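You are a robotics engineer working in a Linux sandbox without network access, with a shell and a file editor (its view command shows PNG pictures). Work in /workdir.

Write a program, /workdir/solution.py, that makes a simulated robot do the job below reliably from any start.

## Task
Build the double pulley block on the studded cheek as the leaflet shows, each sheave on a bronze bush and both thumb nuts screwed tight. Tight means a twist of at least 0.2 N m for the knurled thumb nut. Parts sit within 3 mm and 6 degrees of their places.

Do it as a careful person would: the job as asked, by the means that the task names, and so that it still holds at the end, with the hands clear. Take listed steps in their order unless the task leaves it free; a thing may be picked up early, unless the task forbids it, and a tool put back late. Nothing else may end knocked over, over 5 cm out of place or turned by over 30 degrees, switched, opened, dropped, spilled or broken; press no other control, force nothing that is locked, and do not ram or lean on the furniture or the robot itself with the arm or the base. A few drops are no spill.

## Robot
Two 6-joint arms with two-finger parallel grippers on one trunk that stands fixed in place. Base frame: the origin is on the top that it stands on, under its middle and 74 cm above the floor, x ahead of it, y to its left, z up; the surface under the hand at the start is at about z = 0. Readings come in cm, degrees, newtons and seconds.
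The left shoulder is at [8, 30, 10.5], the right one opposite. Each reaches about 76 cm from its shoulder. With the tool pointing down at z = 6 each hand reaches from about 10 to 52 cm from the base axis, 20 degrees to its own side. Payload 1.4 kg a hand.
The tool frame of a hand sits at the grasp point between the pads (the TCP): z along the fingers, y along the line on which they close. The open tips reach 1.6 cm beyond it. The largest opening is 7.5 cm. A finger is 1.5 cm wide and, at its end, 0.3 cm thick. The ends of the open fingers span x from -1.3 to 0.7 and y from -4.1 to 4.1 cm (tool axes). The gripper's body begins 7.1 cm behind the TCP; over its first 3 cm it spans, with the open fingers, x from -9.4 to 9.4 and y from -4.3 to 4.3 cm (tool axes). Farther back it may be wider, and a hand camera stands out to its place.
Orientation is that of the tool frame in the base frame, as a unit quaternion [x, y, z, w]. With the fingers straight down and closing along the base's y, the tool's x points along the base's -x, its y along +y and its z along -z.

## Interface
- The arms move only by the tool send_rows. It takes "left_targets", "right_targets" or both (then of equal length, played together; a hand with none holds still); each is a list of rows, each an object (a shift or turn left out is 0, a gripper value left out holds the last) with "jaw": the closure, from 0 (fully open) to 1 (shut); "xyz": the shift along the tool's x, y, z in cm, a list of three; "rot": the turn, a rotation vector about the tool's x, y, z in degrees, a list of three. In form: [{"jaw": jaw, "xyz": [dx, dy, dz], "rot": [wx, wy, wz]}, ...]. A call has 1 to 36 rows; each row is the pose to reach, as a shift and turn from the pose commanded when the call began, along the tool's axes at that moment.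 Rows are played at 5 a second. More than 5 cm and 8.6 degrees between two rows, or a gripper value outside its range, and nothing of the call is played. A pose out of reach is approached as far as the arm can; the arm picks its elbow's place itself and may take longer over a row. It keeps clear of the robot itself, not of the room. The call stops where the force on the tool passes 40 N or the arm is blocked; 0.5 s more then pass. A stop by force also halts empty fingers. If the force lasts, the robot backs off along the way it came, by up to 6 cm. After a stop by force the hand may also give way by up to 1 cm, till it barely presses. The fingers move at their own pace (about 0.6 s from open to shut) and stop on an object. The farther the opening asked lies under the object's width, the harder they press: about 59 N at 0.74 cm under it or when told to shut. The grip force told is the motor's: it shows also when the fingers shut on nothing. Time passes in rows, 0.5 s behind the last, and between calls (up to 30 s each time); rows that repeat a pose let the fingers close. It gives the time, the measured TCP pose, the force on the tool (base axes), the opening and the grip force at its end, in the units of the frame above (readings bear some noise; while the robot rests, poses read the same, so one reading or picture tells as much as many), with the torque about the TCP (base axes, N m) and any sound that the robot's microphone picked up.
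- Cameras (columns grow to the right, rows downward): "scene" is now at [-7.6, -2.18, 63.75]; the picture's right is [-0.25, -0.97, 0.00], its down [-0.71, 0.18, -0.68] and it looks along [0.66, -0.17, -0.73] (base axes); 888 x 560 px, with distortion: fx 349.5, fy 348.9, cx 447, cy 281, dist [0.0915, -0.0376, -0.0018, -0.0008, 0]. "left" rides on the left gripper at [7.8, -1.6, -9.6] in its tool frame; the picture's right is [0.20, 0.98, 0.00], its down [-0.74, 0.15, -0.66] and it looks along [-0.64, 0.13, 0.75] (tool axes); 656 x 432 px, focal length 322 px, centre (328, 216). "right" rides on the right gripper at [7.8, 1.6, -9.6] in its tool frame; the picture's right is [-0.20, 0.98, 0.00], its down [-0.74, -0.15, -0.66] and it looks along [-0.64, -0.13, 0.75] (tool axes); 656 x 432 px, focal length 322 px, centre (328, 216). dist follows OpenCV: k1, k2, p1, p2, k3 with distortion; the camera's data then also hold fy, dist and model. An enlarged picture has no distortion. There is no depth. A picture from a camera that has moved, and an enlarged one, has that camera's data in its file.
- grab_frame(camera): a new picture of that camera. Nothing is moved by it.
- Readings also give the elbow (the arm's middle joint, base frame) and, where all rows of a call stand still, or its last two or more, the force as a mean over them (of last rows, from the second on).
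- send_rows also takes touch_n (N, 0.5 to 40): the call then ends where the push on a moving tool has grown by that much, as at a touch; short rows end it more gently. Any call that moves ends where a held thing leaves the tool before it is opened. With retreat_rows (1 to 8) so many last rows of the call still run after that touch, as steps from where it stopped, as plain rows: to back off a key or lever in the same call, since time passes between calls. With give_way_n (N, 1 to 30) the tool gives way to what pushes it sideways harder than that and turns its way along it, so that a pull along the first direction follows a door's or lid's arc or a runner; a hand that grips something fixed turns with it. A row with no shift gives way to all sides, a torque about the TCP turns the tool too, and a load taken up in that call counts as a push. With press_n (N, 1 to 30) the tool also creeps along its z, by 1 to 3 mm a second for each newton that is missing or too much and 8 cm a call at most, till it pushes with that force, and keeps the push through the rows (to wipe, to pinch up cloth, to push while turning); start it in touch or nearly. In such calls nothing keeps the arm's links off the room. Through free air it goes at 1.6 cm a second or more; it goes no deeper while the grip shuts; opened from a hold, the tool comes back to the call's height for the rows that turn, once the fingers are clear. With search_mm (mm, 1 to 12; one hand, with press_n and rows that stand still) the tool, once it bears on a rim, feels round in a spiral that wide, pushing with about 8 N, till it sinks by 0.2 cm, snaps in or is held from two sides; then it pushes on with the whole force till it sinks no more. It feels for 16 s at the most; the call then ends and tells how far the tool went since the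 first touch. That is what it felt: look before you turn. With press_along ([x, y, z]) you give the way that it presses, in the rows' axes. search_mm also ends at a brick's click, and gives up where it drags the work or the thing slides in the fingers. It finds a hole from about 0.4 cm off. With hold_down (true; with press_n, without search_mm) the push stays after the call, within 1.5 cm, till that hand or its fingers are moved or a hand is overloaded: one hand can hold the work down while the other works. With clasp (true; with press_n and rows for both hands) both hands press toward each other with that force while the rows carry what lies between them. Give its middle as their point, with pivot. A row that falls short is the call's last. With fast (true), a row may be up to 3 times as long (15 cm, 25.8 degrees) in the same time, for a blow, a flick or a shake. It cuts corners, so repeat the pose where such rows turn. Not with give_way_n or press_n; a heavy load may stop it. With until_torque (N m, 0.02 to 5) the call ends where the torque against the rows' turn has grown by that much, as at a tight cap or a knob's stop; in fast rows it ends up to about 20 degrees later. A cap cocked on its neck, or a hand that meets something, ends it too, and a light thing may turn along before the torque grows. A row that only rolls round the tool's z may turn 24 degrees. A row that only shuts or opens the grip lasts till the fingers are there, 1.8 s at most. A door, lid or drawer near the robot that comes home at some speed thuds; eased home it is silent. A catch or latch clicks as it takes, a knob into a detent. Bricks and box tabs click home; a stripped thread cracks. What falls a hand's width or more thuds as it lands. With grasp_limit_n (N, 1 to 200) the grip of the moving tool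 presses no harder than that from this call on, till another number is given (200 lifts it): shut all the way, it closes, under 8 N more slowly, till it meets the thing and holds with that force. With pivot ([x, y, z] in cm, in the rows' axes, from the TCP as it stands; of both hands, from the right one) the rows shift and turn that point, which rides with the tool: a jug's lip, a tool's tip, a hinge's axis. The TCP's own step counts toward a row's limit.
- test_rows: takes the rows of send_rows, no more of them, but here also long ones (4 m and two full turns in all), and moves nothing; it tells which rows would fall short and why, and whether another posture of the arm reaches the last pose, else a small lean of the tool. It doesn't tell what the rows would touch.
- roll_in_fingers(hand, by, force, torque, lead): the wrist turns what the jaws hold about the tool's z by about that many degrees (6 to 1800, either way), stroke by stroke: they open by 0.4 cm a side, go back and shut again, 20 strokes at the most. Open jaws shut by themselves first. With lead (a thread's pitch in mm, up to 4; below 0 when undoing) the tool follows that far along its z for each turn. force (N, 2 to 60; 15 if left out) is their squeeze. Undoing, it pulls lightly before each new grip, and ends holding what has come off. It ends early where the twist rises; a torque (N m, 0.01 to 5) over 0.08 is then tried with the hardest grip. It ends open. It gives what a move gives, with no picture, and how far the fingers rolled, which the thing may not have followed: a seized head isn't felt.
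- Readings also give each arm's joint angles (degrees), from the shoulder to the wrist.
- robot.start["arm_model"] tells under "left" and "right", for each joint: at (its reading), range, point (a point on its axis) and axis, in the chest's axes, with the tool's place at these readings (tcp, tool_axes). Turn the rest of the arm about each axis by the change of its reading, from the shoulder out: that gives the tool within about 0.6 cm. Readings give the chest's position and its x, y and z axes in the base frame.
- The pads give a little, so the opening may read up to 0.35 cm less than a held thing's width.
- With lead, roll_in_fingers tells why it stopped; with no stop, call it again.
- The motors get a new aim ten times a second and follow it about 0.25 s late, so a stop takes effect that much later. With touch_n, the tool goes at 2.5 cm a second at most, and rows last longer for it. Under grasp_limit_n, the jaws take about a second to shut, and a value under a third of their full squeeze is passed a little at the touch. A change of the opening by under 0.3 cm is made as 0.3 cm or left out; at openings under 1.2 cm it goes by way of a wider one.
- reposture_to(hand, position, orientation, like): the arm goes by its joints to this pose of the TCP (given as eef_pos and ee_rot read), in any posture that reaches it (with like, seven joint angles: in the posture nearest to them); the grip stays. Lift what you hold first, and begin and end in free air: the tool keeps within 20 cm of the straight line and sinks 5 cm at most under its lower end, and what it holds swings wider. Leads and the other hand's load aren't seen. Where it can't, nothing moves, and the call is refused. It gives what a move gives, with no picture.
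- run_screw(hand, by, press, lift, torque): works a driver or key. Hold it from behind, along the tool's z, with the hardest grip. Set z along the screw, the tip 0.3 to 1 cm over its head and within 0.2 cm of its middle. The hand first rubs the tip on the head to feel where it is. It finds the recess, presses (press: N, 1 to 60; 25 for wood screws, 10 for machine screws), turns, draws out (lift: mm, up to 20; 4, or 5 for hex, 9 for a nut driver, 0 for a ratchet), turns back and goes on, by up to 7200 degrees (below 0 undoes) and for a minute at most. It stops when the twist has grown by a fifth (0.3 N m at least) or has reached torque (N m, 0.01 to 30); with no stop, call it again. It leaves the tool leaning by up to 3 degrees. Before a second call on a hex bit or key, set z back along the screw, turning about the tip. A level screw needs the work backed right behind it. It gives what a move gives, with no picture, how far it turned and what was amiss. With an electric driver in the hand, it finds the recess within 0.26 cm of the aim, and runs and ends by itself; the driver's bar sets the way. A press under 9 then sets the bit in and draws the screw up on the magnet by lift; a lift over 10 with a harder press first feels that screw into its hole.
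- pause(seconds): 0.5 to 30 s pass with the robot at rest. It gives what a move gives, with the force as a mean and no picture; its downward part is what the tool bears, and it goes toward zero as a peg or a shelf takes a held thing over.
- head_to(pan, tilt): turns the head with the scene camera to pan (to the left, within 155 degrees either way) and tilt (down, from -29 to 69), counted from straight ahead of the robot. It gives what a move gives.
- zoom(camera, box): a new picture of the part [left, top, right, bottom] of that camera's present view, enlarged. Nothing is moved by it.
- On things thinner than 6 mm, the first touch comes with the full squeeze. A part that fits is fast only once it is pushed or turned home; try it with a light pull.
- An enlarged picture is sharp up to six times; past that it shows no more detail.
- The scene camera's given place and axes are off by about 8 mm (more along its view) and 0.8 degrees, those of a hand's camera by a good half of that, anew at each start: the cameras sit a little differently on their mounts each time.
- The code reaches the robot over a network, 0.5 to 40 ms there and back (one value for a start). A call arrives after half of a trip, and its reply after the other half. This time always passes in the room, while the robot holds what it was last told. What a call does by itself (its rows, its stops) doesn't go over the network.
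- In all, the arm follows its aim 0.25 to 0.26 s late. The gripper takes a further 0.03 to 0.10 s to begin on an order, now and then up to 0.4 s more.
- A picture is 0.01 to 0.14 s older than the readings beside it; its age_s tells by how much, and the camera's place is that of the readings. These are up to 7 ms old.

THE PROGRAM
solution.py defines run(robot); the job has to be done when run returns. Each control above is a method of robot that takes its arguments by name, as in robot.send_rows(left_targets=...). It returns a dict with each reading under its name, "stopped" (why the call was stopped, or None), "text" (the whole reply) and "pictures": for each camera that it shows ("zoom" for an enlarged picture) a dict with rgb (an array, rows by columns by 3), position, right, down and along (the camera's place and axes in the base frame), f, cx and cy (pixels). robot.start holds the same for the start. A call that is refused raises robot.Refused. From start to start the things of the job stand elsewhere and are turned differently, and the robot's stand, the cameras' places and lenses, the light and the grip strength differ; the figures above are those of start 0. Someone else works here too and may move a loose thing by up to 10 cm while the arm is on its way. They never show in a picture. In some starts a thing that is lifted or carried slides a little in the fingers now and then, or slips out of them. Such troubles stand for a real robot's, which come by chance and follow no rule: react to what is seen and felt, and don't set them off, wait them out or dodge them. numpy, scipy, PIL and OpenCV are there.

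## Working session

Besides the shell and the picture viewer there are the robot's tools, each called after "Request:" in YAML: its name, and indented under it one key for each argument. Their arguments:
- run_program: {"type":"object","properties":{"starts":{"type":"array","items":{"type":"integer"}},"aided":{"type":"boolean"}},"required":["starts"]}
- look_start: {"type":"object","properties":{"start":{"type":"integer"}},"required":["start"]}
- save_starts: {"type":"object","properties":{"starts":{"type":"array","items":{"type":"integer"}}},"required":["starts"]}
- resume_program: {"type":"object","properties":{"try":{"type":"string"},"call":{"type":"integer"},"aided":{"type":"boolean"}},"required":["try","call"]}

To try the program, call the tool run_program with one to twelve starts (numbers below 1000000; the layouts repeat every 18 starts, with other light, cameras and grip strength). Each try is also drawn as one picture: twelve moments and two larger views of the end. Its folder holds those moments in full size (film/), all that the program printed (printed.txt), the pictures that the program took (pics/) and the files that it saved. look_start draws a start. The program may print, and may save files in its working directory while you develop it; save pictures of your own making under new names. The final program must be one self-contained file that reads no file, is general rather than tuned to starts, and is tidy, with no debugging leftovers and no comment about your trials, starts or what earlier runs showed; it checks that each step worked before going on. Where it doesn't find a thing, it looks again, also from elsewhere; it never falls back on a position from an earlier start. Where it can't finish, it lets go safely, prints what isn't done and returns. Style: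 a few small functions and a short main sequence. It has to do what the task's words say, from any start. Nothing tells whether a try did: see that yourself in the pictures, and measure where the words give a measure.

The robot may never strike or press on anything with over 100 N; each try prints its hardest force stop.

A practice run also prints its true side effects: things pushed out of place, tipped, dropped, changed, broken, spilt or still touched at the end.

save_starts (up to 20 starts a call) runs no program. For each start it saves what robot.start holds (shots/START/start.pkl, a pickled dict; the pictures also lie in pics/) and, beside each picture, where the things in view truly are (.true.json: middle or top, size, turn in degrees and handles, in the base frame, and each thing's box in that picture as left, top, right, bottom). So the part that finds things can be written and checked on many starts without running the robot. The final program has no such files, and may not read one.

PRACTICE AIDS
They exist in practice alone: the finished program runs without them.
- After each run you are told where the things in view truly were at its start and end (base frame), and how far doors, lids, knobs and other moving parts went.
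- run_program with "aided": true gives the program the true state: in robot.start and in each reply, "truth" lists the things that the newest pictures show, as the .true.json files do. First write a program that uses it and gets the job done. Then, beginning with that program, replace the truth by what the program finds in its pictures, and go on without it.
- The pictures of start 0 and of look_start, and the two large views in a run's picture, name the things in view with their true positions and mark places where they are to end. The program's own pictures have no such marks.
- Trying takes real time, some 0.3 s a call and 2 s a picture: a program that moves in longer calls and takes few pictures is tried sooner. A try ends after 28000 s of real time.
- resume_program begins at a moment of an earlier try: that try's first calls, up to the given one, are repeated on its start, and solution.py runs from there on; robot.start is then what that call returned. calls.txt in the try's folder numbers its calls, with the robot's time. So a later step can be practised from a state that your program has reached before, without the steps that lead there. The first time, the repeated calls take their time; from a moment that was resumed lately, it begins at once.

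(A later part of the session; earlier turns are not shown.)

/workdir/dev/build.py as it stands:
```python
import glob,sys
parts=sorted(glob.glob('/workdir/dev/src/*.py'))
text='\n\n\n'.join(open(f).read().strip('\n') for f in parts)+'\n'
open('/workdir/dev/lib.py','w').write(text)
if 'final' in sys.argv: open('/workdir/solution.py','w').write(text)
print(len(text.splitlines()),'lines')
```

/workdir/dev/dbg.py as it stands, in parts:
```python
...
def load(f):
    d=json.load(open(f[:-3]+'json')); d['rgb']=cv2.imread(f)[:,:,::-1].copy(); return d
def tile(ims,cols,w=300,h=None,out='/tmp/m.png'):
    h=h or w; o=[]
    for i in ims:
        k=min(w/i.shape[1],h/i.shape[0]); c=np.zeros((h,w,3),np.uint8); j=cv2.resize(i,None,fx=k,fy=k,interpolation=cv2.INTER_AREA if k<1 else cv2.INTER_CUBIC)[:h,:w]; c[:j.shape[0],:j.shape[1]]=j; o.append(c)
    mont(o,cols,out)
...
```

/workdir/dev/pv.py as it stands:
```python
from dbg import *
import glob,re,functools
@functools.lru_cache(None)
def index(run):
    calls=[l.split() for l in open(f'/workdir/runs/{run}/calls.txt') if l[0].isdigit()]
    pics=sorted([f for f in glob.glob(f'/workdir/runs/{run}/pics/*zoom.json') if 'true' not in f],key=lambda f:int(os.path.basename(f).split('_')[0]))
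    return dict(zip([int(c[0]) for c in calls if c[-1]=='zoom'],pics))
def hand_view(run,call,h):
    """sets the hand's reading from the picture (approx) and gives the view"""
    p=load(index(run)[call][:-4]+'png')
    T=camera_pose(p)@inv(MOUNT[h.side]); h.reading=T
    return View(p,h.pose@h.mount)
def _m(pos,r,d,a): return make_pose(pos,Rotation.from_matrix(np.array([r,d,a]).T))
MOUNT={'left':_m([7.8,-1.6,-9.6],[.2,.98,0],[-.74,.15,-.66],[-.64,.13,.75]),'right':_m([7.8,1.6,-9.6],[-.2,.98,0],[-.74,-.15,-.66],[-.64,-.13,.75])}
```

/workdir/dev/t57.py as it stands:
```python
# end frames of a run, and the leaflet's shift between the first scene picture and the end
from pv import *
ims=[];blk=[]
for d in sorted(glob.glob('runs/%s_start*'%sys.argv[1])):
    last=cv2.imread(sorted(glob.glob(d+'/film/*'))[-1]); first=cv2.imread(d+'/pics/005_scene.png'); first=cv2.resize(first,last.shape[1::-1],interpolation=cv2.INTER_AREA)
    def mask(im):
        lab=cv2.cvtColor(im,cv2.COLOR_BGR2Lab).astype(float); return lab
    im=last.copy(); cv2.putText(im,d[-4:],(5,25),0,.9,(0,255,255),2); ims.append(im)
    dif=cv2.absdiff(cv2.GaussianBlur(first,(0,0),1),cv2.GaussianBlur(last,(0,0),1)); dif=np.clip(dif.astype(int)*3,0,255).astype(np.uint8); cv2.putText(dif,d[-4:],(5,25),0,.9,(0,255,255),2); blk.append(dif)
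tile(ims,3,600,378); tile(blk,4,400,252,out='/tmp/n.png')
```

```bash
cd /workdir && cp dev/final_v2.py solution.py; cut -c1-210 runs/050_start1035/log.txt | head -60
```

```text
[2 1151]    mv r 45 [ 13.44 -42.69  14.18] miss [ 0.13 -0.03  0.08 -0.1   0.15  1.18] F [0.2, 0.3, -1.1] Mz 0.02 op 4.2 drive
[2 1151]  plan helper right lean60 [120.   6. 143. -30. -55.  56.]
[4 1168]    mv r 67 [ 13.26 -10.58  10.74] miss [ 0.36 -0.2  -0.06 -0.28 -0.26 -0.84] F [-0.6, -1.9, 1.3] Mz -0.13 op 4.2 drive
[5 1168]    mv r 1 [ 13.06 -10.45  10.68] miss [ 0.16 -0.07 -0.12 -0.5  -0.08 -0.03] F [6.0, -2.2, -0.5] Mz 0.05 op 4.2 settle
[6 1168]  see r cheek q0.56 [-0.77  0.39 -0.31 -1.18  0.94  0.86] z-0.31 tilt1.5  
[7 1171]    mv r 1 [12.34 -9.88 10.27] miss [ 0.06  0.02  0.18  0.17 -0.45 -0.08] F [2.3, -1.2, -0.3] Mz 0.01 op 4.2 settle
[8 1172]    mv r 1 [12.11 -9.62  7.71] miss [-0.17  0.28  0.12  0.56  0.11  0.3 ] F [0.4, -0.1, 1.6] Mz 0.01 op 4.2 steady
[9 1173]    mv r 1 [12.32 -9.94  7.49] miss [ 0.04 -0.04 -0.1  -0.52 -0.01  0.34] F [-1.4, 1.8, -0.2] Mz -0.03 op 4.2 settle
[10 1174]    mv r 2 [12.24 -9.88  7.57] miss [-0.08  0.06  0.08  0.34 -0.22 -0.08] F [-0.4, 2.0, 0.8] Mz -0.01 op 2.9 steady
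[12 1183]    mv l 39 [21.64 -7.67 11.01] miss [-0.01  0.28  0.02  0.19  0.17  0.  ] F [-3.9, 8.3, -3.4] Mz -0.05 op 4.07 drive
[13 1183]  see l cheek q0.61 [ 0.9  -1.45  0.59  1.03 -1.01  1.52] z0.28 tilt0.2  
[14 1186]    mv l 1 [22.38 -9.46 11.1 ] miss [-0.01 -0.06  0.09 -0.19 -0.17 -0.18] F [-4.3, 10.0, -3.8] Mz -0.03 op 4.07 settle
[15 1186]    mv l 1 [22.48 -9.54  9.25] miss [ 0.09 -0.14  0.07 -0.22 -0.06  0.18] F [3.9, -7.1, 2.2] Mz -0.01 op 4.07 settle
[16 1187]    mv l 1 [22.27 -9.39  8.8 ] miss [-0.12  0.01 -0.38  0.41  0.24  0.04] F [-3.7, 6.4, -3.2] Mz 0.06 op 4.07 settle
[17 1188]    mv l 1 [22.39 -9.44  9.31] miss [-0.   -0.04  0.13  0.14 -0.08 -0.18] F [0.9, -1.0, -0.9] Mz 0.09 op 4.07 settle
[18 1189]    mv l 2 [22.41 -9.39  9.29] miss [ 0.02  0.05 -0.02 -0.   -0.    0.11] F [1.2, 0.2, -0.4] Mz -0.04 op 2.49 stroke
[19 1195]    mv l 27 [22.38 -9.86  9.56] miss [-0.01 -0.46  0.38 -1.33 -0.49  0.15] F [1.1, -6.2, 3.8] Mz 0.07 op 2.46 stroke
[20 1196]    mv l 2 [22.36 -9.91  9.56] miss [-0.02 -0.05 -0.   -0.13  0.1  -0.  ] F [-0.2, -0.6, -0.1] Mz 0.07 op 4.16 stroke
[21 1199]    mv l 13 [22.45 -9.46  9.07] miss [ 0.06 -0.06 -0.11  0.03 -0.11 -0.18] F [-1.2, 2.7, -1.5] Mz -0.07 op 4.16 stroke
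[21 1199]  stroke 188 (False,) z7.28 from home [0. 0.]
[22 1199]  see l cheek q0.60 [ 0.41  0.07 -0.16  0.22 -0.05 -3.58] z0.12 tilt0.2  
[23 1202]    mv l 1 [22.61 -9.59  9.41] miss [-0.24  0.05  0.34 -0.33 -0.1  -0.15] F [-4.6, 8.4, -3.0] Mz -0.05 op 4.16 settle
[24 1203]    mv l 1 [22.91 -9.63  9.06] miss [ 0.06  0.01 -0.01 -0.22 -0.07  0.07] F [-1.5, 2.6, -0.8] Mz 0.01 op 4.16 settle
[25 1204]    mv l 2 [22.96 -9.62  9.09] miss [ 0.05  0.01  0.03 -0.   -0.   -0.  ] F [-2.7, 3.3, -0.6] Mz 0.03 op 2.31 stroke
[26 1210]    mv l 27 [22.25 -9.92  9.33] miss [-0.2  -0.52  0.36 -0.78 -0.2   0.31] F [-0.3, -8.7, 3.8] Mz 0.08 op 2.3 stroke
[27 1211]    mv l 2 [22.17 -9.98  9.3 ] miss [-0.08 -0.06 -0.03  0.23  0.03 -0.11] F [-0.2, 2.2, -2.2] Mz -0.04 op 4.2 stroke
[28 1214]    mv l 13 [22.56 -9.51  8.67] miss [ 0.11 -0.11 -0.3   0.3   0.21 -0.15] F [5.6, -7.8, 2.2] Mz -0.04 op 4.2 stroke
[28 1214]  stroke 187 (False,) z7.07 from home [ 0.46 -0.24]
[29 1214]  see l cheek q0.59 [-0.03 -0.11  0.1  -0.26  0.01  0.23] z0.22 tilt0.3  
[30 1217]    mv l 1 [22.51 -9.37 10.5 ] miss [-0.05  0.14 -0.2   0.11  0.03  0.11] F [-2.0, 4.1, -2.9] Mz 0.03 op 4.2 lift
[32 1226]    mv l 39 [13.17 42.48 14.21] miss [-0.14 -0.18  0.11 -0.39  0.03  0.23] F [1.9, 0.7, 0.3] Mz 0.02 op 4.2 drive
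[33 1227]    mv r 2 [12.27 -9.97  7.46] miss [ 0.03 -0.09 -0.11 -0.18  0.18  0.05] F [-2.3, 0.4, -0.9] Mz 0.0 op 4.1 clear_hands
[34 1228]    mv r 1 [ 12.4  -10.09   9.8 ] miss [ 0.13 -0.12 -0.13 -0.16  0.04  0.03] F [-1.3, 0.4, -1.7] Mz 0.0 op 4.1 lift
[36 1244]    mv r 67 [ 13.08 -42.69  14.23] miss [-0.23 -0.03  0.13  0.25  0.23 -0.31] F [0.4, 1.1, 1.4] Mz -0.1 op 4.1 drive
```

```bash
cd /workdir && python3 dev/build.py final && cp solution.py dev/final_v3.py && diff dev/final_v2.py solution.py; awk 'length>120' solution.py | wc -l; python3 -m pyflakes solution.py 2>/dev/null; python3 -c "import ast;ast.parse(open('solution.py').read())" && grep -n "open(\|import " solution.py
```

```text
1677 lines
211a212,217
> class Pole(Round):
>     """The head's pole; the robot stops an arm some way short of it."""
> 
>     margin = 1.8
> 
> 
282c288,289
<     "pole": [Round([(radius, 0), (radius, height)]) for radius, height in ((5.3, 1.2), (3.6, 6), (2.4, 70))],
---
>     "pole": [Round([(5.3, 0), (5.3, 1.2)]), Round([(3.6, 0), (3.6, 6)]),
>              Pole([(2.4, 4), (2.4, 60)]).moved(shift(2) @ turn("y", -17.5))],
901,902c908,909
< def screwing_plan(arms, nut, other, solids):
<     """The arm that turns the nut and the rolls of its stroke; the other arm and its pose astride the other nut."""
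---
> def screwing_plans(arms, nut, other, solids):
>     """Plans as (cost, arm that turns the nut, rolls of its stroke, other arm, its pose astride the other nut)."""
921c928
<     return min(plans, key=FIRST)[1:]
---
>     return plans
1379a1387,1392
> def ranked(bench, options):
>     """The options by their costs, which each setback blurs more, so that what has failed is not just repeated."""
>     luck = np.random.default_rng(bench.setbacks).uniform(0, bench.setbacks, len(options))
>     return [options[index][1:] for index in np.argsort(luck + [option[0] for option in options])]
> 
> 
1384,1386c1397
<     luck = np.random.default_rng(bench.setbacks).uniform(0, bench.setbacks, len(options))
<     for index in np.argsort(luck + [cost for cost, _, _ in options])[:60]:
<         _, hand, local = options[index]
---
>     for hand, local in ranked(bench, options)[:60]:
1592c1603,1604
<     hand, rolls, helper, fork = screwing_plan(bench.hands.values(), seat, block.pose @ other.pose, bench.solids())
---
>     plans = screwing_plans(bench.hands.values(), seat, block.pose @ other.pose, bench.solids())
>     hand, rolls, helper, fork = ranked(bench, plans)[0]
0
6:import contextlib
7:import copy
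8:import functools
9:import itertools
10:import operator
12:import cv2
13:import numpy as np
14:from numpy.linalg import inv, norm
15:from scipy.optimize import least_squares
16:from scipy.spatial.distance import cdist
17:from scipy.spatial.transform import Rotation
```

Request:
run_program:
  starts: [1039,1041,1043,1044,1045,1046,1051,1052,1053,1071]

```text
start 1039: the program ran to its end; ended at 1371 s after 882 calls; force stops 0; side effects: none; picture: runs/051_start1039/film.png
truly, at the start (base frame, cm): studded cheek middle [31.8, -8.1, 3.9], turned -167.0 degrees; hook plate middle [31.5, -37.9, 2.2], turned -90.0 degrees; top cheek middle [40.0, -35.2, 2.2], turned -89.0 degrees; bronze bush middle [40.1, -23.8, 0.9], turned -87.0 degrees; rope sheave middle [39.3, 6.3, 0.8], turned 96.0 degrees; steel spacer middle [40.4, -18.4, 0.9], turned 95.0 degrees; steel spacer middle [21.9, -13.1, 0.9], turned 54.0 degrees; bronze bush middle [36.8, 18.5, 0.9], turned 7.0 degrees; rope sheave middle [36.3, 32.2, 0.8], turned -84.0 degrees; steel spacer middle [35.2, 23.8, 0.9], turned 175.0 degrees; steel spacer middle [25.5, 6.9, 0.9], turned 160.0 degrees; thick washer middle [46.5, -7.0, 2.3], turned -90.0 degrees; thick washer middle [46.5, -13.0, 2.3], turned -90.0 degrees; knurled thumb nut middle [48.3, -21.6, 0.6], turned -12.0 degrees; knurled thumb nut middle [33.2, -17.8, 0.6], turned 137.0 degrees; pulley leaflet middle [65.6, -14.6, 13.3], turned -91.0 degrees
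truly, at the end (base frame, cm): studded cheek middle [16.9, -1.3, 3.9], turned -114.0 degrees; hook plate middle [18.2, 1.9, 3.0], turned 67.0 degrees; top cheek middle [17.0, -1.2, 5.6], turned 66.0 degrees; rope sheave middle [17.0, -1.2, 1.6], turned 26.0 degrees; bronze bush middle [17.0, -1.2, 1.7], turned -39.0 degrees; rope sheave middle [17.0, -1.2, 4.2], turned 164.0 degrees; steel spacer middle [15.1, -5.5, 4.3], turned 72.0 degrees; thick washer middle [18.9, 3.1, 6.1], turned 35.0 degrees; knurled thumb nut middle [15.0, -5.6, 6.8], turned -102.0 degrees; knurled thumb nut middle [18.8, 3.1, 6.8], turned 176.0 degrees
Setback: the bush is not where it was
The block is built and both nuts are tight.

start 1041: the program ran to its end; ended at 1517 s after 1008 calls; force stops 0; side effects: none; picture: runs/051_start1041/film.png
truly, at the start (base frame, cm): studded cheek middle [30.5, -10.1, 3.9], turned -87.0 degrees; hook plate middle [31.5, -37.9, 2.2], turned -90.0 degrees; top cheek middle [40.7, -35.3, 2.2], turned -90.0 degrees; bronze bush middle [19.7, -8.8, 0.9], turned -69.0 degrees; rope sheave middle [40.4, 4.8, 0.8], turned 114.0 degrees; steel spacer middle [38.8, -4.4, 0.9], turned 103.0 degrees; steel spacer middle [32.2, 10.2, 0.9], turned -52.0 degrees; bronze bush middle [19.4, -14.8, 0.9], turned -2.0 degrees; rope sheave middle [48.9, 15.0, 0.8], turned -53.0 degrees; steel spacer middle [23.1, 10.0, 0.9], turned 12.0 degrees; steel spacer middle [36.3, 13.8, 0.9], turned 156.0 degrees; thick washer middle [46.5, -7.0, 2.3], turned -90.0 degrees; thick washer middle [46.5, -13.0, 2.3], turned -90.0 degrees; knurled thumb nut middle [33.8, 0.6, 0.6], turned -178.0 degrees; knurled thumb nut middle [47.8, -30.3,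 0.6], turned 115.0 degrees; pulley leaflet middle [65.5, -10.1, 13.3], turned -89.0 degrees
truly, at the end (base frame, cm): studded cheek middle [21.2, -3.9, 3.9], turned 97.0 degrees; hook plate middle [21.6, -7.3, 3.0], turned -84.0 degrees; top cheek middle [21.2, -3.8, 5.6], turned -84.0 degrees; rope sheave middle [21.2, -3.9, 1.6], turned -171.0 degrees; rope sheave middle [21.2, -4.0, 4.2], turned 52.0 degrees; thick washer middle [20.6, 0.8, 6.1], turned 5.0 degrees; knurled thumb nut middle [20.7, 0.8, 6.8], turned -174.0 degrees; knurled thumb nut middle [21.7, -8.6, 6.8], turned 139.0 degrees
Setback: the sheave is not where it was
Setback: the nut is not in the fingers
Setback: the cheek is not where it was
The block is built and both nuts are tight.

start 1043: the program ran to its end; ended at 1350 s after 841 calls; force stops 0; side effects: none; picture: runs/051_start1043/film.png
truly, at the start (base frame, cm): studded cheek middle [37.4, -37.1, 3.9], turned 153.0 degrees; hook plate middle [52.6, -29.3, 2.2], turned -45.0 degrees; top cheek middle [57.3, -20.9, 2.2], turned -45.0 degrees; bronze bush middle [24.4, -8.3, 0.9], turned 54.0 degrees; rope sheave middle [11.2, -0.9, 0.8], turned 27.0 degrees; steel spacer middle [4.5, 12.2, 0.9], turned -81.0 degrees; steel spacer middle [6.4, 3.6, 0.9], turned 161.0 degrees; bronze bush middle [32.2, 11.2, 0.9], turned -45.0 degrees; rope sheave middle [32.4, -9.0, 0.8], turned -26.0 degrees; steel spacer middle [22.1, -0.4, 0.9], turned 83.0 degrees; steel spacer middle [21.8, 13.0, 0.9], turned -91.0 degrees; thick washer middle [41.4, 3.2, 2.3], turned -45.0 degrees; thick washer middle [45.6, -1.1, 2.3], turned -45.0 degrees; knurled thumb nut middle [31.6, 3.0, 0.6], turned -70.0 degrees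; knurled thumb nut middle [16.1, -15.8, 0.6], turned 143.0 degrees; pulley leaflet middle [57.9, 13.2, 13.3], turned -44.0 degrees
truly, at the end (base frame, cm): studded cheek middle [14.8, 9.1, 3.9], turned 136.0 degrees; hook plate middle [17.3, 6.7, 3.0], turned -44.0 degrees; top cheek middle [14.7, 9.1, 5.6], turned 136.0 degrees; steel spacer middle [18.2, 5.8, 4.3], turned 67.0 degrees; bronze bush middle [14.9, 9.1, 1.7], turned -57.0 degrees; rope sheave middle [14.8, 9.0, 4.2], turned -113.0 degrees; thick washer middle [18.2, 5.8, 6.1], turned 45.0 degrees; knurled thumb nut middle [18.2, 5.8, 6.8], turned 134.0 degrees; knurled thumb nut middle [11.5, 12.4, 6.8], turned 33.0 degrees
Setback: the nut is not where it was
The block is built and both nuts are tight.

start 1044: the program ran to its end; ended at 1397 s after 886 calls; force stops 0; side effects: none; picture: runs/051_start1044/film.png
truly, at the start (base frame, cm): studded cheek middle [29.1, -0.1, 3.9], turned 178.0 degrees; hook plate middle [31.5, -37.9, 2.2], turned -90.0 degrees; top cheek middle [40.7, -35.3, 2.2], turned -90.0 degrees; bronze bush middle [19.9, -7.0, 0.9], turned 19.0 degrees; rope sheave middle [38.5, -13.8, 0.8], turned -9.0 degrees; steel spacer middle [51.5, -24.3, 0.9], turned -141.0 degrees; steel spacer middle [25.6, 9.7, 0.9], turned 48.0 degrees; bronze bush middle [51.7, 5.1, 0.9], turned 147.0 degrees; rope sheave middle [42.2, 29.6, 0.8], turned -131.0 degrees; steel spacer middle [42.1, 3.0, 0.9], turned -108.0 degrees; steel spacer middle [36.2, -7.0, 0.9], turned 90.0 degrees; thick washer middle [46.5, -7.0, 2.3], turned -90.0 degrees; thick washer middle [47.1, -10.9, 0.9], turned -89.0 degrees; knurled thumb nut middle [20.9, -14.1, 0.6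], turned -69.0 degrees; knurled thumb nut middle [42.5, -23.1, 0.6], turned 21.0 degrees; pulley leaflet middle [65.8, -8.9, 13.3], turned -90.0 degrees
truly, at the end (base frame, cm): studded cheek middle [20.5, 3.3, 3.9], turned 108.0 degrees; hook plate middle [19.4, 6.6, 3.0], turned 108.0 degrees; top cheek middle [20.5, 3.3, 5.6], turned 108.0 degrees; rope sheave middle [20.6, 3.3, 1.6], turned 67.0 degrees; bronze bush middle [20.5, 3.3, 4.3], turned 72.0 degrees; rope sheave middle [20.6, 3.4, 4.2], turned 158.0 degrees; thick washer middle [19.0, 7.8, 6.1], turned -97.0 degrees; knurled thumb nut middle [22.0, -1.1, 6.8], turned -93.0 degrees; knurled thumb nut middle [19.1, 7.8, 6.8], turned -83.0 degrees
Setback: the bush is not where it was
The block is built and both nuts are tight.

start 1045: the program ran to its end; ended at 984 s after 1009 calls; force stops 0; side effects: none; picture: runs/051_start1045/film.png
truly, at the start (base frame, cm): studded cheek middle [22.5, 2.5, 3.9], turned 141.0 degrees; hook plate middle [56.7, -39.5, 2.2], turned -42.0 degrees; top cheek middle [60.8, -31.5, 2.2], turned -45.0 degrees; bronze bush middle [27.8, -36.1, 0.9], turned 125.0 degrees; rope sheave middle [45.3, -26.0, 0.8], turned 39.0 degrees; steel spacer middle [31.5, -5.8, 0.9], turned 103.0 degrees; steel spacer middle [16.7, -4.6, 0.9], turned 2.0 degrees; bronze bush middle [31.0, -22.6, 0.9], turned 89.0 degrees; rope sheave middle [12.9, 15.2, 0.8], turned -90.0 degrees; steel spacer middle [8.8, -3.0, 0.9], turned -99.0 degrees; steel spacer middle [24.5, -9.8, 0.9], turned 132.0 degrees; thick washer middle [44.9, -7.4, 2.3], turned -45.0 degrees; thick washer middle [49.1, -11.7, 2.3], turned -45.0 degrees; knurled thumb nut middle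 [36.2, -16.3, 0.6], turned 76.0 degrees; knurled thumb nut middle [61.4, -22.0, 0.6], turned 27.0 degrees; pulley leaflet middle [62.3, 0.8, 13.3], turned -41.0 degrees
truly, at the end (base frame, cm): studded cheek middle [22.5, 2.5, 3.9], turned 141.0 degrees; hook plate middle [55.8, -39.0, 2.2], turned -44.0 degrees; top cheek middle [60.8, -31.5, 2.2], turned -45.0 degrees; bronze bush middle [27.8, -36.1, 0.9], turned 125.0 degrees; rope sheave middle [45.3, -26.0, 0.8], turned 39.0 degrees; steel spacer middle [18.8, 5.4, 1.7], turned 24.0 degrees; steel spacer middle [26.2, -0.4, 1.7], turned -153.0 degrees; bronze bush middle [22.5, 2.5, 1.7], turned -150.0 degrees; rope sheave middle [22.5, 2.5, 1.6], turned -117.0 degrees; steel spacer middle [8.8, -3.0, 0.9], turned -99.0 degrees; steel spacer middle [24.5, -9.8, 0.9], turned 132.0 degrees; thick washer middle [44.9, -7.4, 2.3], turned -45.0 degrees; thick washer middle [49.1, -11.7, 2.3], turned -45.0 degrees; knurled thumb nut middle [36.2, -16.3, 0.6], turned 76.0 degrees; knurled thumb nut middle [61.4, -22.0, 0.6], turned 27.0 degrees
Setback: the spacer is not where it was
Setback: the hook plate is not in the fingers
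Setback: the right arm did not get there
Setback: there is no way to grip the hook plate
Setback: there is no way to grip the hook plate
Setback: there is no way to grip the hook plate
Setback: there is no way to grip the hook plate
Not done: putting on a hook plate, putting on a bush, putting on a sheave, putting on a spacer, putting on a spacer, putting on a top cheek, putting on a washer, putting on a washer, putting on a nut, putting on a nut, tightening a nut, tightening a nut

start 1046: the program ran to its end; ended at 1303 s after 854 calls; force stops 0; side effects: none; picture: runs/051_start1046/film.png
truly, at the start (base frame, cm): studded cheek middle [27.9, -1.2, 3.9], turned 144.0 degrees; hook plate middle [59.7, -36.4, 2.2], turned -45.0 degrees; top cheek middle [64.3, -28.0, 2.2], turned -45.0 degrees; bronze bush middle [40.6, -13.3, 0.9], turned -36.0 degrees; rope sheave middle [47.6, -17.1, 0.8], turned 114.0 degrees; steel spacer middle [35.7, -25.9, 0.9], turned -11.0 degrees; steel spacer middle [19.9, 6.9, 0.9], turned 149.0 degrees; bronze bush middle [8.4, 1.4, 0.9], turned 166.0 degrees; rope sheave middle [32.5, 10.3, 0.8], turned -126.0 degrees; steel spacer middle [50.3, 0.0, 0.9], turned 179.0 degrees; steel spacer middle [44.1, -1.0, 0.9], turned 102.0 degrees; thick washer middle [49.2, -5.5, 0.9], turned -41.0 degrees; thick washer middle [52.7, -8.1, 2.3], turned -45.0 degrees; knurled thumb nut middle [22.3, -21.0, 0.6], turned -71.0 degrees; knurled thumb nut middle [50.2, -25.5, 0.6], turned 65.0 degrees; pulley leaflet middle [62.2, 7.4, 13.3], turned -43.0 degrees
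truly, at the end (base frame, cm): studded cheek middle [22.5, -0.9, 3.9], turned -134.0 degrees; hook plate middle [24.9, 1.5, 3.0], turned 46.0 degrees; top cheek middle [22.6, -0.9, 5.6], turned 46.0 degrees; rope sheave middle [22.5, -1.0, 4.2], turned -160.0 degrees; rope sheave middle [22.5, -0.8, 1.6], turned 149.0 degrees; thick washer middle [25.8, 2.5, 6.1], turned 129.0 degrees; knurled thumb nut middle [25.8, 2.5, 6.8], turned -116.0 degrees; knurled thumb nut middle [19.3, -4.3, 6.8], turned 49.0 degrees
Setback: the nut is not in the fingers
The block is built and both nuts are tight.

start 1051: the program ran to its end; ended at 1354 s after 863 calls; force stops 0; side effects: none; picture: runs/051_start1051/film.png
truly, at the start (base frame, cm): studded cheek middle [44.6, -39.0, 3.9], turned -63.0 degrees; hook plate middle [56.2, -32.8, 2.2], turned -45.0 degrees; top cheek middle [60.8, -24.5, 2.2], turned -45.0 degrees; bronze bush middle [60.9, -15.3, 0.9], turned -79.0 degrees; rope sheave middle [37.1, -9.4, 0.8], turned -88.0 degrees; steel spacer middle [38.0, 9.0, 0.9], turned 34.0 degrees; steel spacer middle [27.3, -10.2, 0.9], turned 90.0 degrees; bronze bush middle [35.0, -16.3, 0.9], turned -28.0 degrees; rope sheave middle [26.1, -1.2, 0.8], turned -29.0 degrees; steel spacer middle [17.1, 15.0, 0.9], turned -155.0 degrees; steel spacer middle [21.7, 15.5, 0.9], turned -42.0 degrees; thick washer middle [44.9, -0.4, 2.3], turned -45.0 degrees; thick washer middle [48.5, -3.3, 1.6], turned -39.0 degrees; knurled thumb nut middle [23.3, -21.3, 0.6], turned 93.0 degrees; knurled thumb nut middle [44.4, -14.3, 0.6], turned -137.0 degrees; pulley leaflet middle [56.7, 15.0, 13.3], turned -44.0 degrees
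truly, at the end (base frame, cm): studded cheek middle [17.3, 3.0, 3.9], turned -116.0 degrees; hook plate middle [18.8, 6.1, 3.0], turned 64.0 degrees; top cheek middle [17.3, 2.9, 5.6], turned 64.0 degrees; rope sheave middle [17.3, 3.0, 4.2], turned -53.0 degrees; steel spacer middle [19.4, 7.3, 4.3], turned -47.0 degrees; rope sheave middle [17.2, 3.0, 1.6], turned -24.0 degrees; thick washer middle [19.4, 7.2, 6.1], turned 25.0 degrees; knurled thumb nut middle [15.3, -1.2, 6.8], turned 93.0 degrees; knurled thumb nut middle [19.3, 7.2, 6.8], turned -77.0 degrees
The block is built and both nuts are tight.

start 1052: the program ran to its end; ended at 1326 s after 793 calls; force stops 0; side effects: none; picture: runs/051_start1052/film.png
truly, at the start (base frame, cm): studded cheek middle [41.9, -24.2, 3.9], turned 59.0 degrees; hook plate middle [59.7, -36.4, 2.2], turned -45.0 degrees; top cheek middle [64.0, -28.9, 2.2], turned -44.0 degrees; bronze bush middle [34.7, -15.6, 0.9], turned 104.0 degrees; rope sheave middle [14.8, 1.3, 0.8], turned -123.0 degrees; steel spacer middle [39.2, -8.7, 0.9], turned 91.0 degrees; steel spacer middle [38.0, -1.1, 0.9], turned 113.0 degrees; bronze bush middle [50.6, -17.3, 0.9], turned 172.0 degrees; rope sheave middle [23.2, 15.6, 0.8], turned -80.0 degrees; steel spacer middle [41.2, -12.6, 0.9], turned 138.0 degrees; steel spacer middle [14.1, 21.7, 0.9], turned -10.0 degrees; thick washer middle [52.7, -8.1, 2.3], turned -45.0 degrees; knurled thumb nut middle [31.5, -9.7, 0.6], turned 156.0 degrees; knurled thumb nut middle [52.1, -44.7, 0.6], turned 136.0 degrees; pulley leaflet middle [64.3, 6.0, 13.3], turned -46.0 degrees
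truly, at the end (base frame, cm): studded cheek middle [23.1, -0.5, 3.9], turned 77.0 degrees; hook plate middle [23.9, 2.8, 3.0], turned 76.0 degrees; top cheek middle [23.1, -0.5, 5.6], turned 76.0 degrees; rope sheave middle [23.0, -0.6, 1.6], turned -135.0 degrees; rope sheave middle [23.1, -0.5, 4.2], turned 104.0 degrees; thick washer middle [24.1, 4.1, 6.1], turned 93.0 degrees; knurled thumb nut middle [24.2, 4.1, 6.8], turned 68.0 degrees; knurled thumb nut middle [22.0, -5.1, 6.8], turned -70.0 degrees
The block is built and both nuts are tight.

start 1053: the program ran to its end; ended at 1367 s after 850 calls; force stops 0; side effects: none; picture: runs/051_start1053/film.png
truly, at the start (base frame, cm): studded cheek middle [34.3, -42.4, 3.9], turned -81.0 degrees; hook plate middle [56.2, -47.0, 2.2], turned -45.0 degrees; top cheek middle [60.0, -39.3, 2.2], turned -41.0 degrees; bronze bush middle [22.4, -1.5, 0.9], turned 148.0 degrees; rope sheave middle [29.6, -27.1, 0.8], turned -72.0 degrees; steel spacer middle [37.3, -12.4, 0.9], turned 139.0 degrees; steel spacer middle [46.4, -6.9, 0.9], turned -71.0 degrees; bronze bush middle [32.7, -7.5, 0.9], turned 177.0 degrees; rope sheave middle [11.3, 4.5, 0.8], turned -46.0 degrees; steel spacer middle [20.7, -18.9, 0.9], turned 86.0 degrees; steel spacer middle [32.0, -2.1, 0.9], turned 131.0 degrees; thick washer middle [46.6, -15.3, 0.9], turned -42.0 degrees; thick washer middle [49.1, -18.7, 2.3], turned -45.0 degrees; knurled thumb nut middle [72.5, -30.7, 0.6], turned 103.0 degrees; knurled thumb nut middle [45.7, -24.7, 0.6], turned 170.0 degrees; pulley leaflet middle [58.7, -1.1, 13.3], turned -46.0 degrees
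truly, at the end (base frame, cm): studded cheek middle [17.7, -9.7, 3.9], turned 5.0 degrees; hook plate middle [21.1, -9.4, 3.0], turned 5.0 degrees; top cheek middle [17.7, -9.8, 5.6], turned 5.0 degrees; thick washer middle [22.4, -9.4, 6.1], turned 43.0 degrees; knurled thumb nut middle [13.0, -10.1, 6.8], turned 123.0 degrees; knurled thumb nut middle [22.4, -9.3, 6.8], turned 179.0 degrees
Setback: the sheave is not where it was
The block is built and both nuts are tight.

start 1071: the program ran to its end; ended at 1327 s after 832 calls; force stops 0; side effects: none; picture: runs/051_start1071/film.png
truly, at the start (base frame, cm): studded cheek middle [34.3, -42.4, 3.9], turned -81.0 degrees; hook plate middle [56.2, -47.0, 2.2], turned -45.0 degrees; top cheek middle [60.0, -39.3, 2.2], turned -41.0 degrees; bronze bush middle [22.4, -1.5, 0.9], turned 148.0 degrees; rope sheave middle [29.6, -27.1, 0.8], turned -72.0 degrees; steel spacer middle [37.3, -12.4, 0.9], turned 139.0 degrees; steel spacer middle [46.4, -6.9, 0.9], turned -71.0 degrees; bronze bush middle [32.7, -7.5, 0.9], turned 177.0 degrees; rope sheave middle [11.3, 4.5, 0.8], turned -46.0 degrees; steel spacer middle [20.7, -18.9, 0.9], turned 86.0 degrees; steel spacer middle [32.0, -2.1, 0.9], turned 131.0 degrees; thick washer middle [46.6, -15.3, 0.9], turned -42.0 degrees; thick washer middle [49.1, -18.7, 2.3], turned -45.0 degrees; knurled thumb nut middle [72.5, -30.7, 0.6], turned 103.0 degrees; knurled thumb nut middle [45.7, -24.7, 0.6], turned 170.0 degrees; pulley leaflet middle [58.7, -1.1, 13.3], turned -46.0 degrees
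truly, at the end (base frame, cm): studded cheek middle [17.6, -9.3, 3.9], turned 6.0 degrees; hook plate middle [21.0, -8.9, 3.0], turned 6.0 degrees; top cheek middle [17.6, -9.3, 5.6], turned 6.0 degrees; thick washer middle [22.2, -8.7, 6.1], turned 35.0 degrees; knurled thumb nut middle [12.9, -9.8, 6.8], turned 120.0 degrees; knurled thumb nut middle [22.3, -8.7, 6.8], turned -179.0 degrees
The block is built and both nuts are tight.
```

```bash
cd /workdir && export PYTHONPATH=dev:$PYTHONPATH OMP_NUM_THREADS=1 && python3 dev/t57.py 051; cp /tmp/m.png /tmp/end051.png; python3 - <<'EOF'
import itertools
L=[l.split() for l in open('runs/051_start1045/calls.txt') if l[0].isdigit()]
for k,g in itertools.groupby(L,key=lambda l:l[3]):
    g=list(g)
    if int(g[0][0])>170: print('%s-%s %s %s;'%(g[0][0],g[-1][0],g[-1][1],k[:4]),end=' ')
EOF
cat dev/t50.py
```

```text
174-174 246.9 zoom; 175-179 254.2 send; 180-181 255.2 zoom; 182-183 263.1 send; 184-184 263.1 zoom; 185-187 272.7 send; 188-188 272.7 grab; 189-212 273.8 zoom; 213-214 308.3 send; 215-215 308.3 zoom; 216-217 310.2 send; 218-218 310.2 zoom; 219-223 315.8 send; 224-224 315.8 zoom; 225-225 319.8 send; 226-226 319.8 zoom; 227-228 323.1 send; 229-230 323.3 zoom; 231-232 326.0 send; 233-233 326.0 zoom; 234-237 332.6 send; 238-239 333.8 zoom; 240-243 350.5 send; 244-244 350.5 zoom; 245-249 355.1 send; 250-250 355.1 zoom; 251-259 371.0 send; 260-260 371.0 grab; 261-283 372.1 zoom; 284-284 399.9 send; 285-285 399.9 zoom; 286-286 401.3 send; 287-287 401.3 zoom; 288-296 409.5 send; 297-297 409.5 zoom; 298-310 443.7 send; 311-311 443.7 grab; 312-334 444.6 zoom; 335-335 463.0 grab; 336-358 464.0 zoom; 359-359 483.7 grab; 360-382 484.7 zoom; 383-384 514.5 send; 385-385 514.5 grab; 386-411 520.8 zoom; 412-415 543.9 send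; 416-416 543.9 grab; 417-442 555.6 zoom; 443-445 575.6 send; 446-446 575.6 grab; 447-474 584.8 zoom; 475-476 600.9 send; 477-477 601.0 grab; 478-504 608.9 zoom; 505-506 626.0 send; 507-507 626.0 grab; 508-535 635.4 zoom; 536-537 649.1 send; 538-538 649.1 grab; 539-564 658.6 zoom; 565-566 674.8 send; 567-567 674.8 grab; 568-595 684.6 zoom; 596-597 703.1 send; 598-598 703.1 grab; 599-627 711.3 zoom; 628-629 726.0 send; 630-630 726.0 grab; 631-658 733.9 zoom; 659-660 747.3 send; 661-661 747.3 grab; 662-690 755.1 zoom; 691-692 772.4 send; 693-693 772.4 grab; 694-720 780.4 zoom; 721-721 788.6 send; 722-722 788.6 grab; 723-745 789.7 zoom; 746-746 821.2 send; 747-747 821.2 grab; 748-772 826.7 zoom; 773-774 840.5 send; 775-775 840.6 grab; 776-802 847.0 zoom; 803-804 861.0 send; 805-805 861.0 grab; 806-833 869.3 zoom; 834-835 885.2 send; 836-836 885.3 grab; 837-863 892.0 zoom; 864-865 906.0 send; 866-866 906.0 grab; 867-893 912.1 zoom; 894-895 925.1 send; 896-896 925.2 grab; 897-922 932.0 zoom; 923-924 941.8 send; 925-925 941.8 grab; 926-951 948.9 zoom; 952-953 957.9 send; 954-954 957.9 grab; 955-979 964.1 zoom; 980-981 972.1 send; 982-982 972.1 grab; 983-1008 978.5 zoom; 1009-1009 983.6 send; # hand zooms between two calls: t50.py run a b [step]
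from pv import *
run=sys.argv[1]; a,b=int(sys.argv[2]),int(sys.argv[3]); st=int(sys.argv[4]) if len(sys.argv)>4 else 1
I=index(run); ims=[]
for c in [c for c in I if a<=c<=b][::st]:
    d=json.load(open(I[c])); im=cv2.imread(I[c][:-4]+'png'); im=cv2.resize(im,(328,216))
    t='%d %.0f %.0f %.0f'%(c,*d['position'])
    cv2.putText(im,t,(3,14),0,.45,(0,0,0),3); cv2.putText(im,t,(3,14),0,.45,(0,255,255),1); ims.append(im)
tile(ims,5,328,216)
```

View /tmp/end051.png

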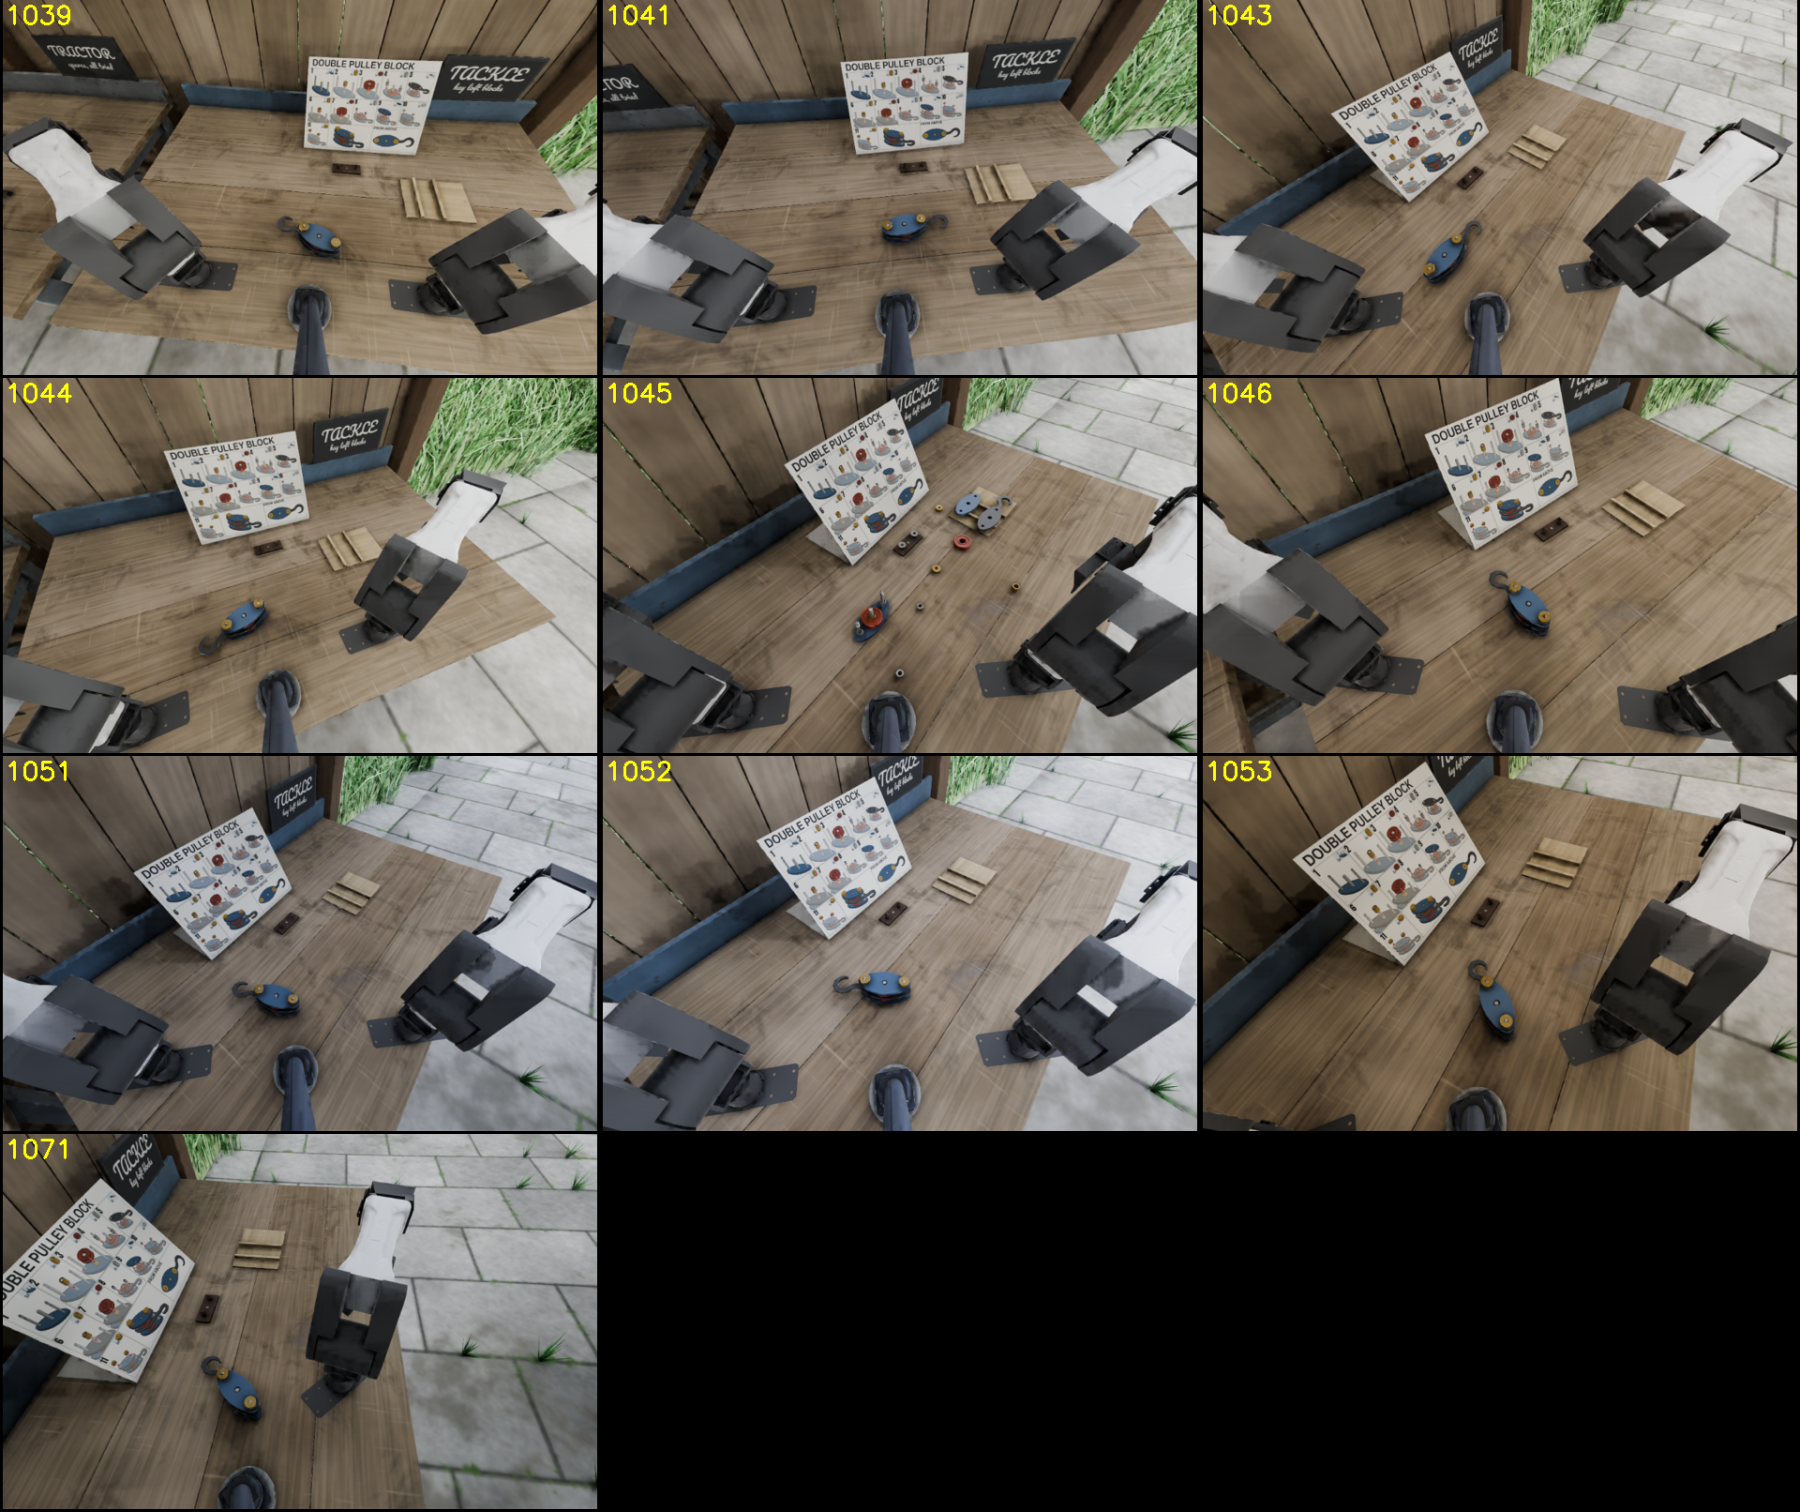

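View /workdir/runs/051_start1045/film.png

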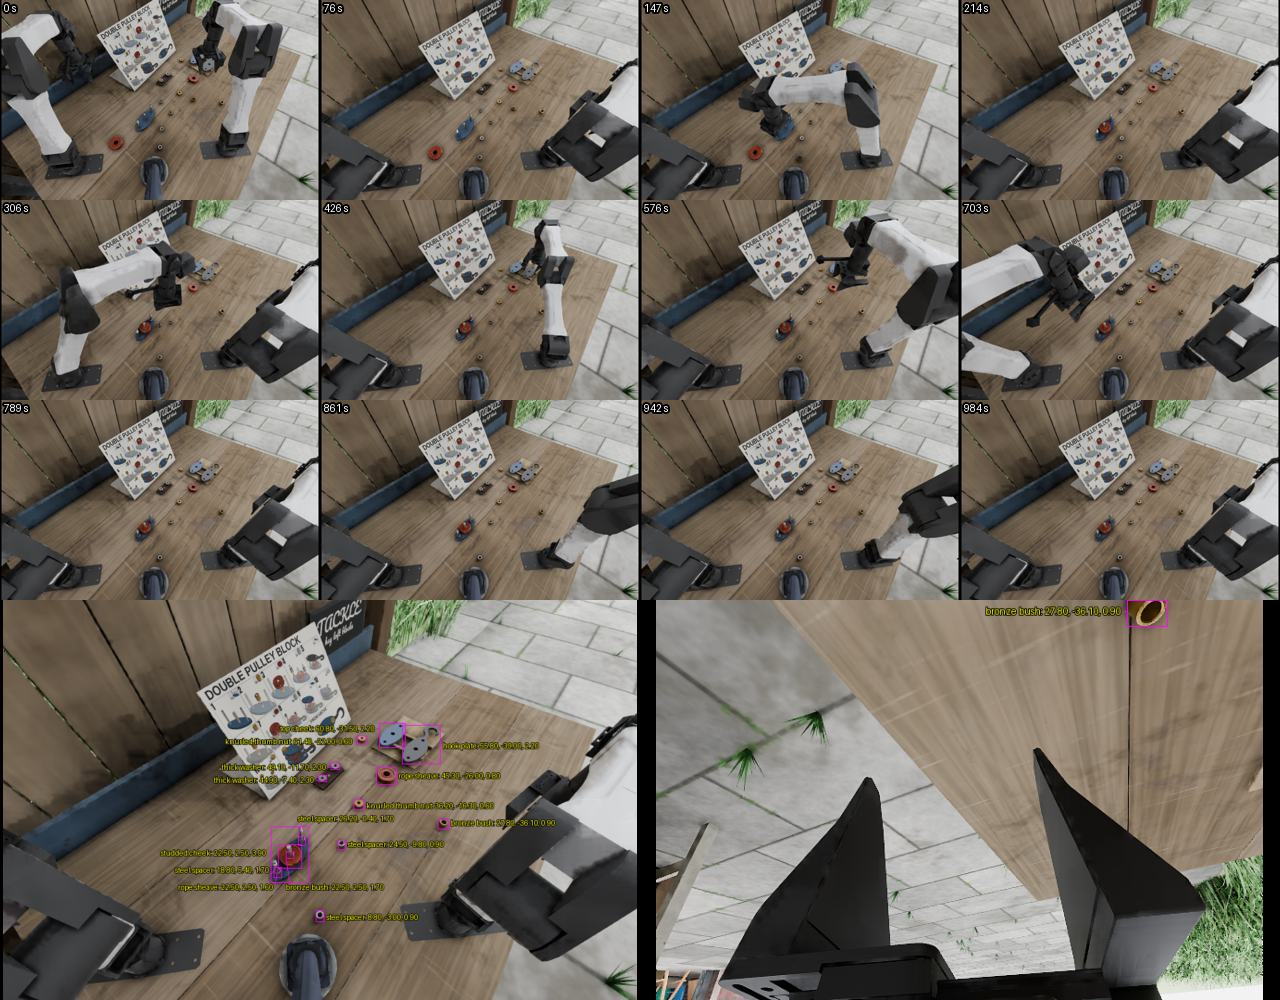

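```bash
cd /workdir && export PYTHONPATH=dev:$PYTHONPATH OMP_NUM_THREADS=1 && awk '($1>=238 && $1<=260)||($1>=283 && $1<=312){printf "%s %s %s; ",$1,$2,substr($4,1,4)}' runs/051_start1045/calls.txt; python3 - <<'EOF'
from pv import *
I=index('051_start1045'); ims=[]
for c in (244,250,285,287,297):
    d=json.load(open(I[c])); im=cv2.imread(I[c][:-4]+'png'); im=cv2.resize(im,(492,324))
    t='%d %.0f %.0f %.0f'%(c,*d['position']); cv2.putText(im,t,(3,14),0,.45,(0,0,0),3); cv2.putText(im,t,(3,14),0,.45,(0,255,255),1); ims.append(im)
tile(ims,3,492,324)
EOF
cat > dev/sol_q.py <<'EOF'
def run(robot):
    print('\n'.join(l for l in robot.start['text'].split('\n') if not l.startswith(('left_', 'chest', 'head'))))
EOF

```

```text
238 332.6 zoom; 239 333.8 zoom; 240 342.1 send; 241 343.6 send; 242 349.5 send; 243 350.5 send; 244 350.5 zoom; 245 352.2 send; 246 352.9 send; 247 353.6 send; 248 354.4 send; 249 355.1 send; 250 355.1 zoom; 251 356.7 send; 252 357.4 send; 253 359.1 send; 254 360.1 send; 255 361.2 send; 256 362.5 send; 257 369.1 send; 258 369.9 send; 259 371.0 send; 260 371.0 grab; 283 372.1 zoom; 284 399.9 send; 285 399.9 zoom; 286 401.3 send; 287 401.3 zoom; 288 402.9 send; 289 403.6 send; 290 404.3 send; 291 405.1 send; 292 406.0 send; 293 406.7 send; 294 407.8 send; 295 408.8 send; 296 409.5 send; 297 409.5 zoom; 298 413.5 send; 299 414.2 send; 300 418.9 send; 301 425.9 send; 302 426.6 send; 303 427.6 send; 304 430.1 send; 305 431.1 send; 306 432.2 send; 307 439.0 send; 308 441.8 send; 309 442.5 send; 310 443.7 send; 311 443.7 grab; 312 443.7 zoom; 
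```

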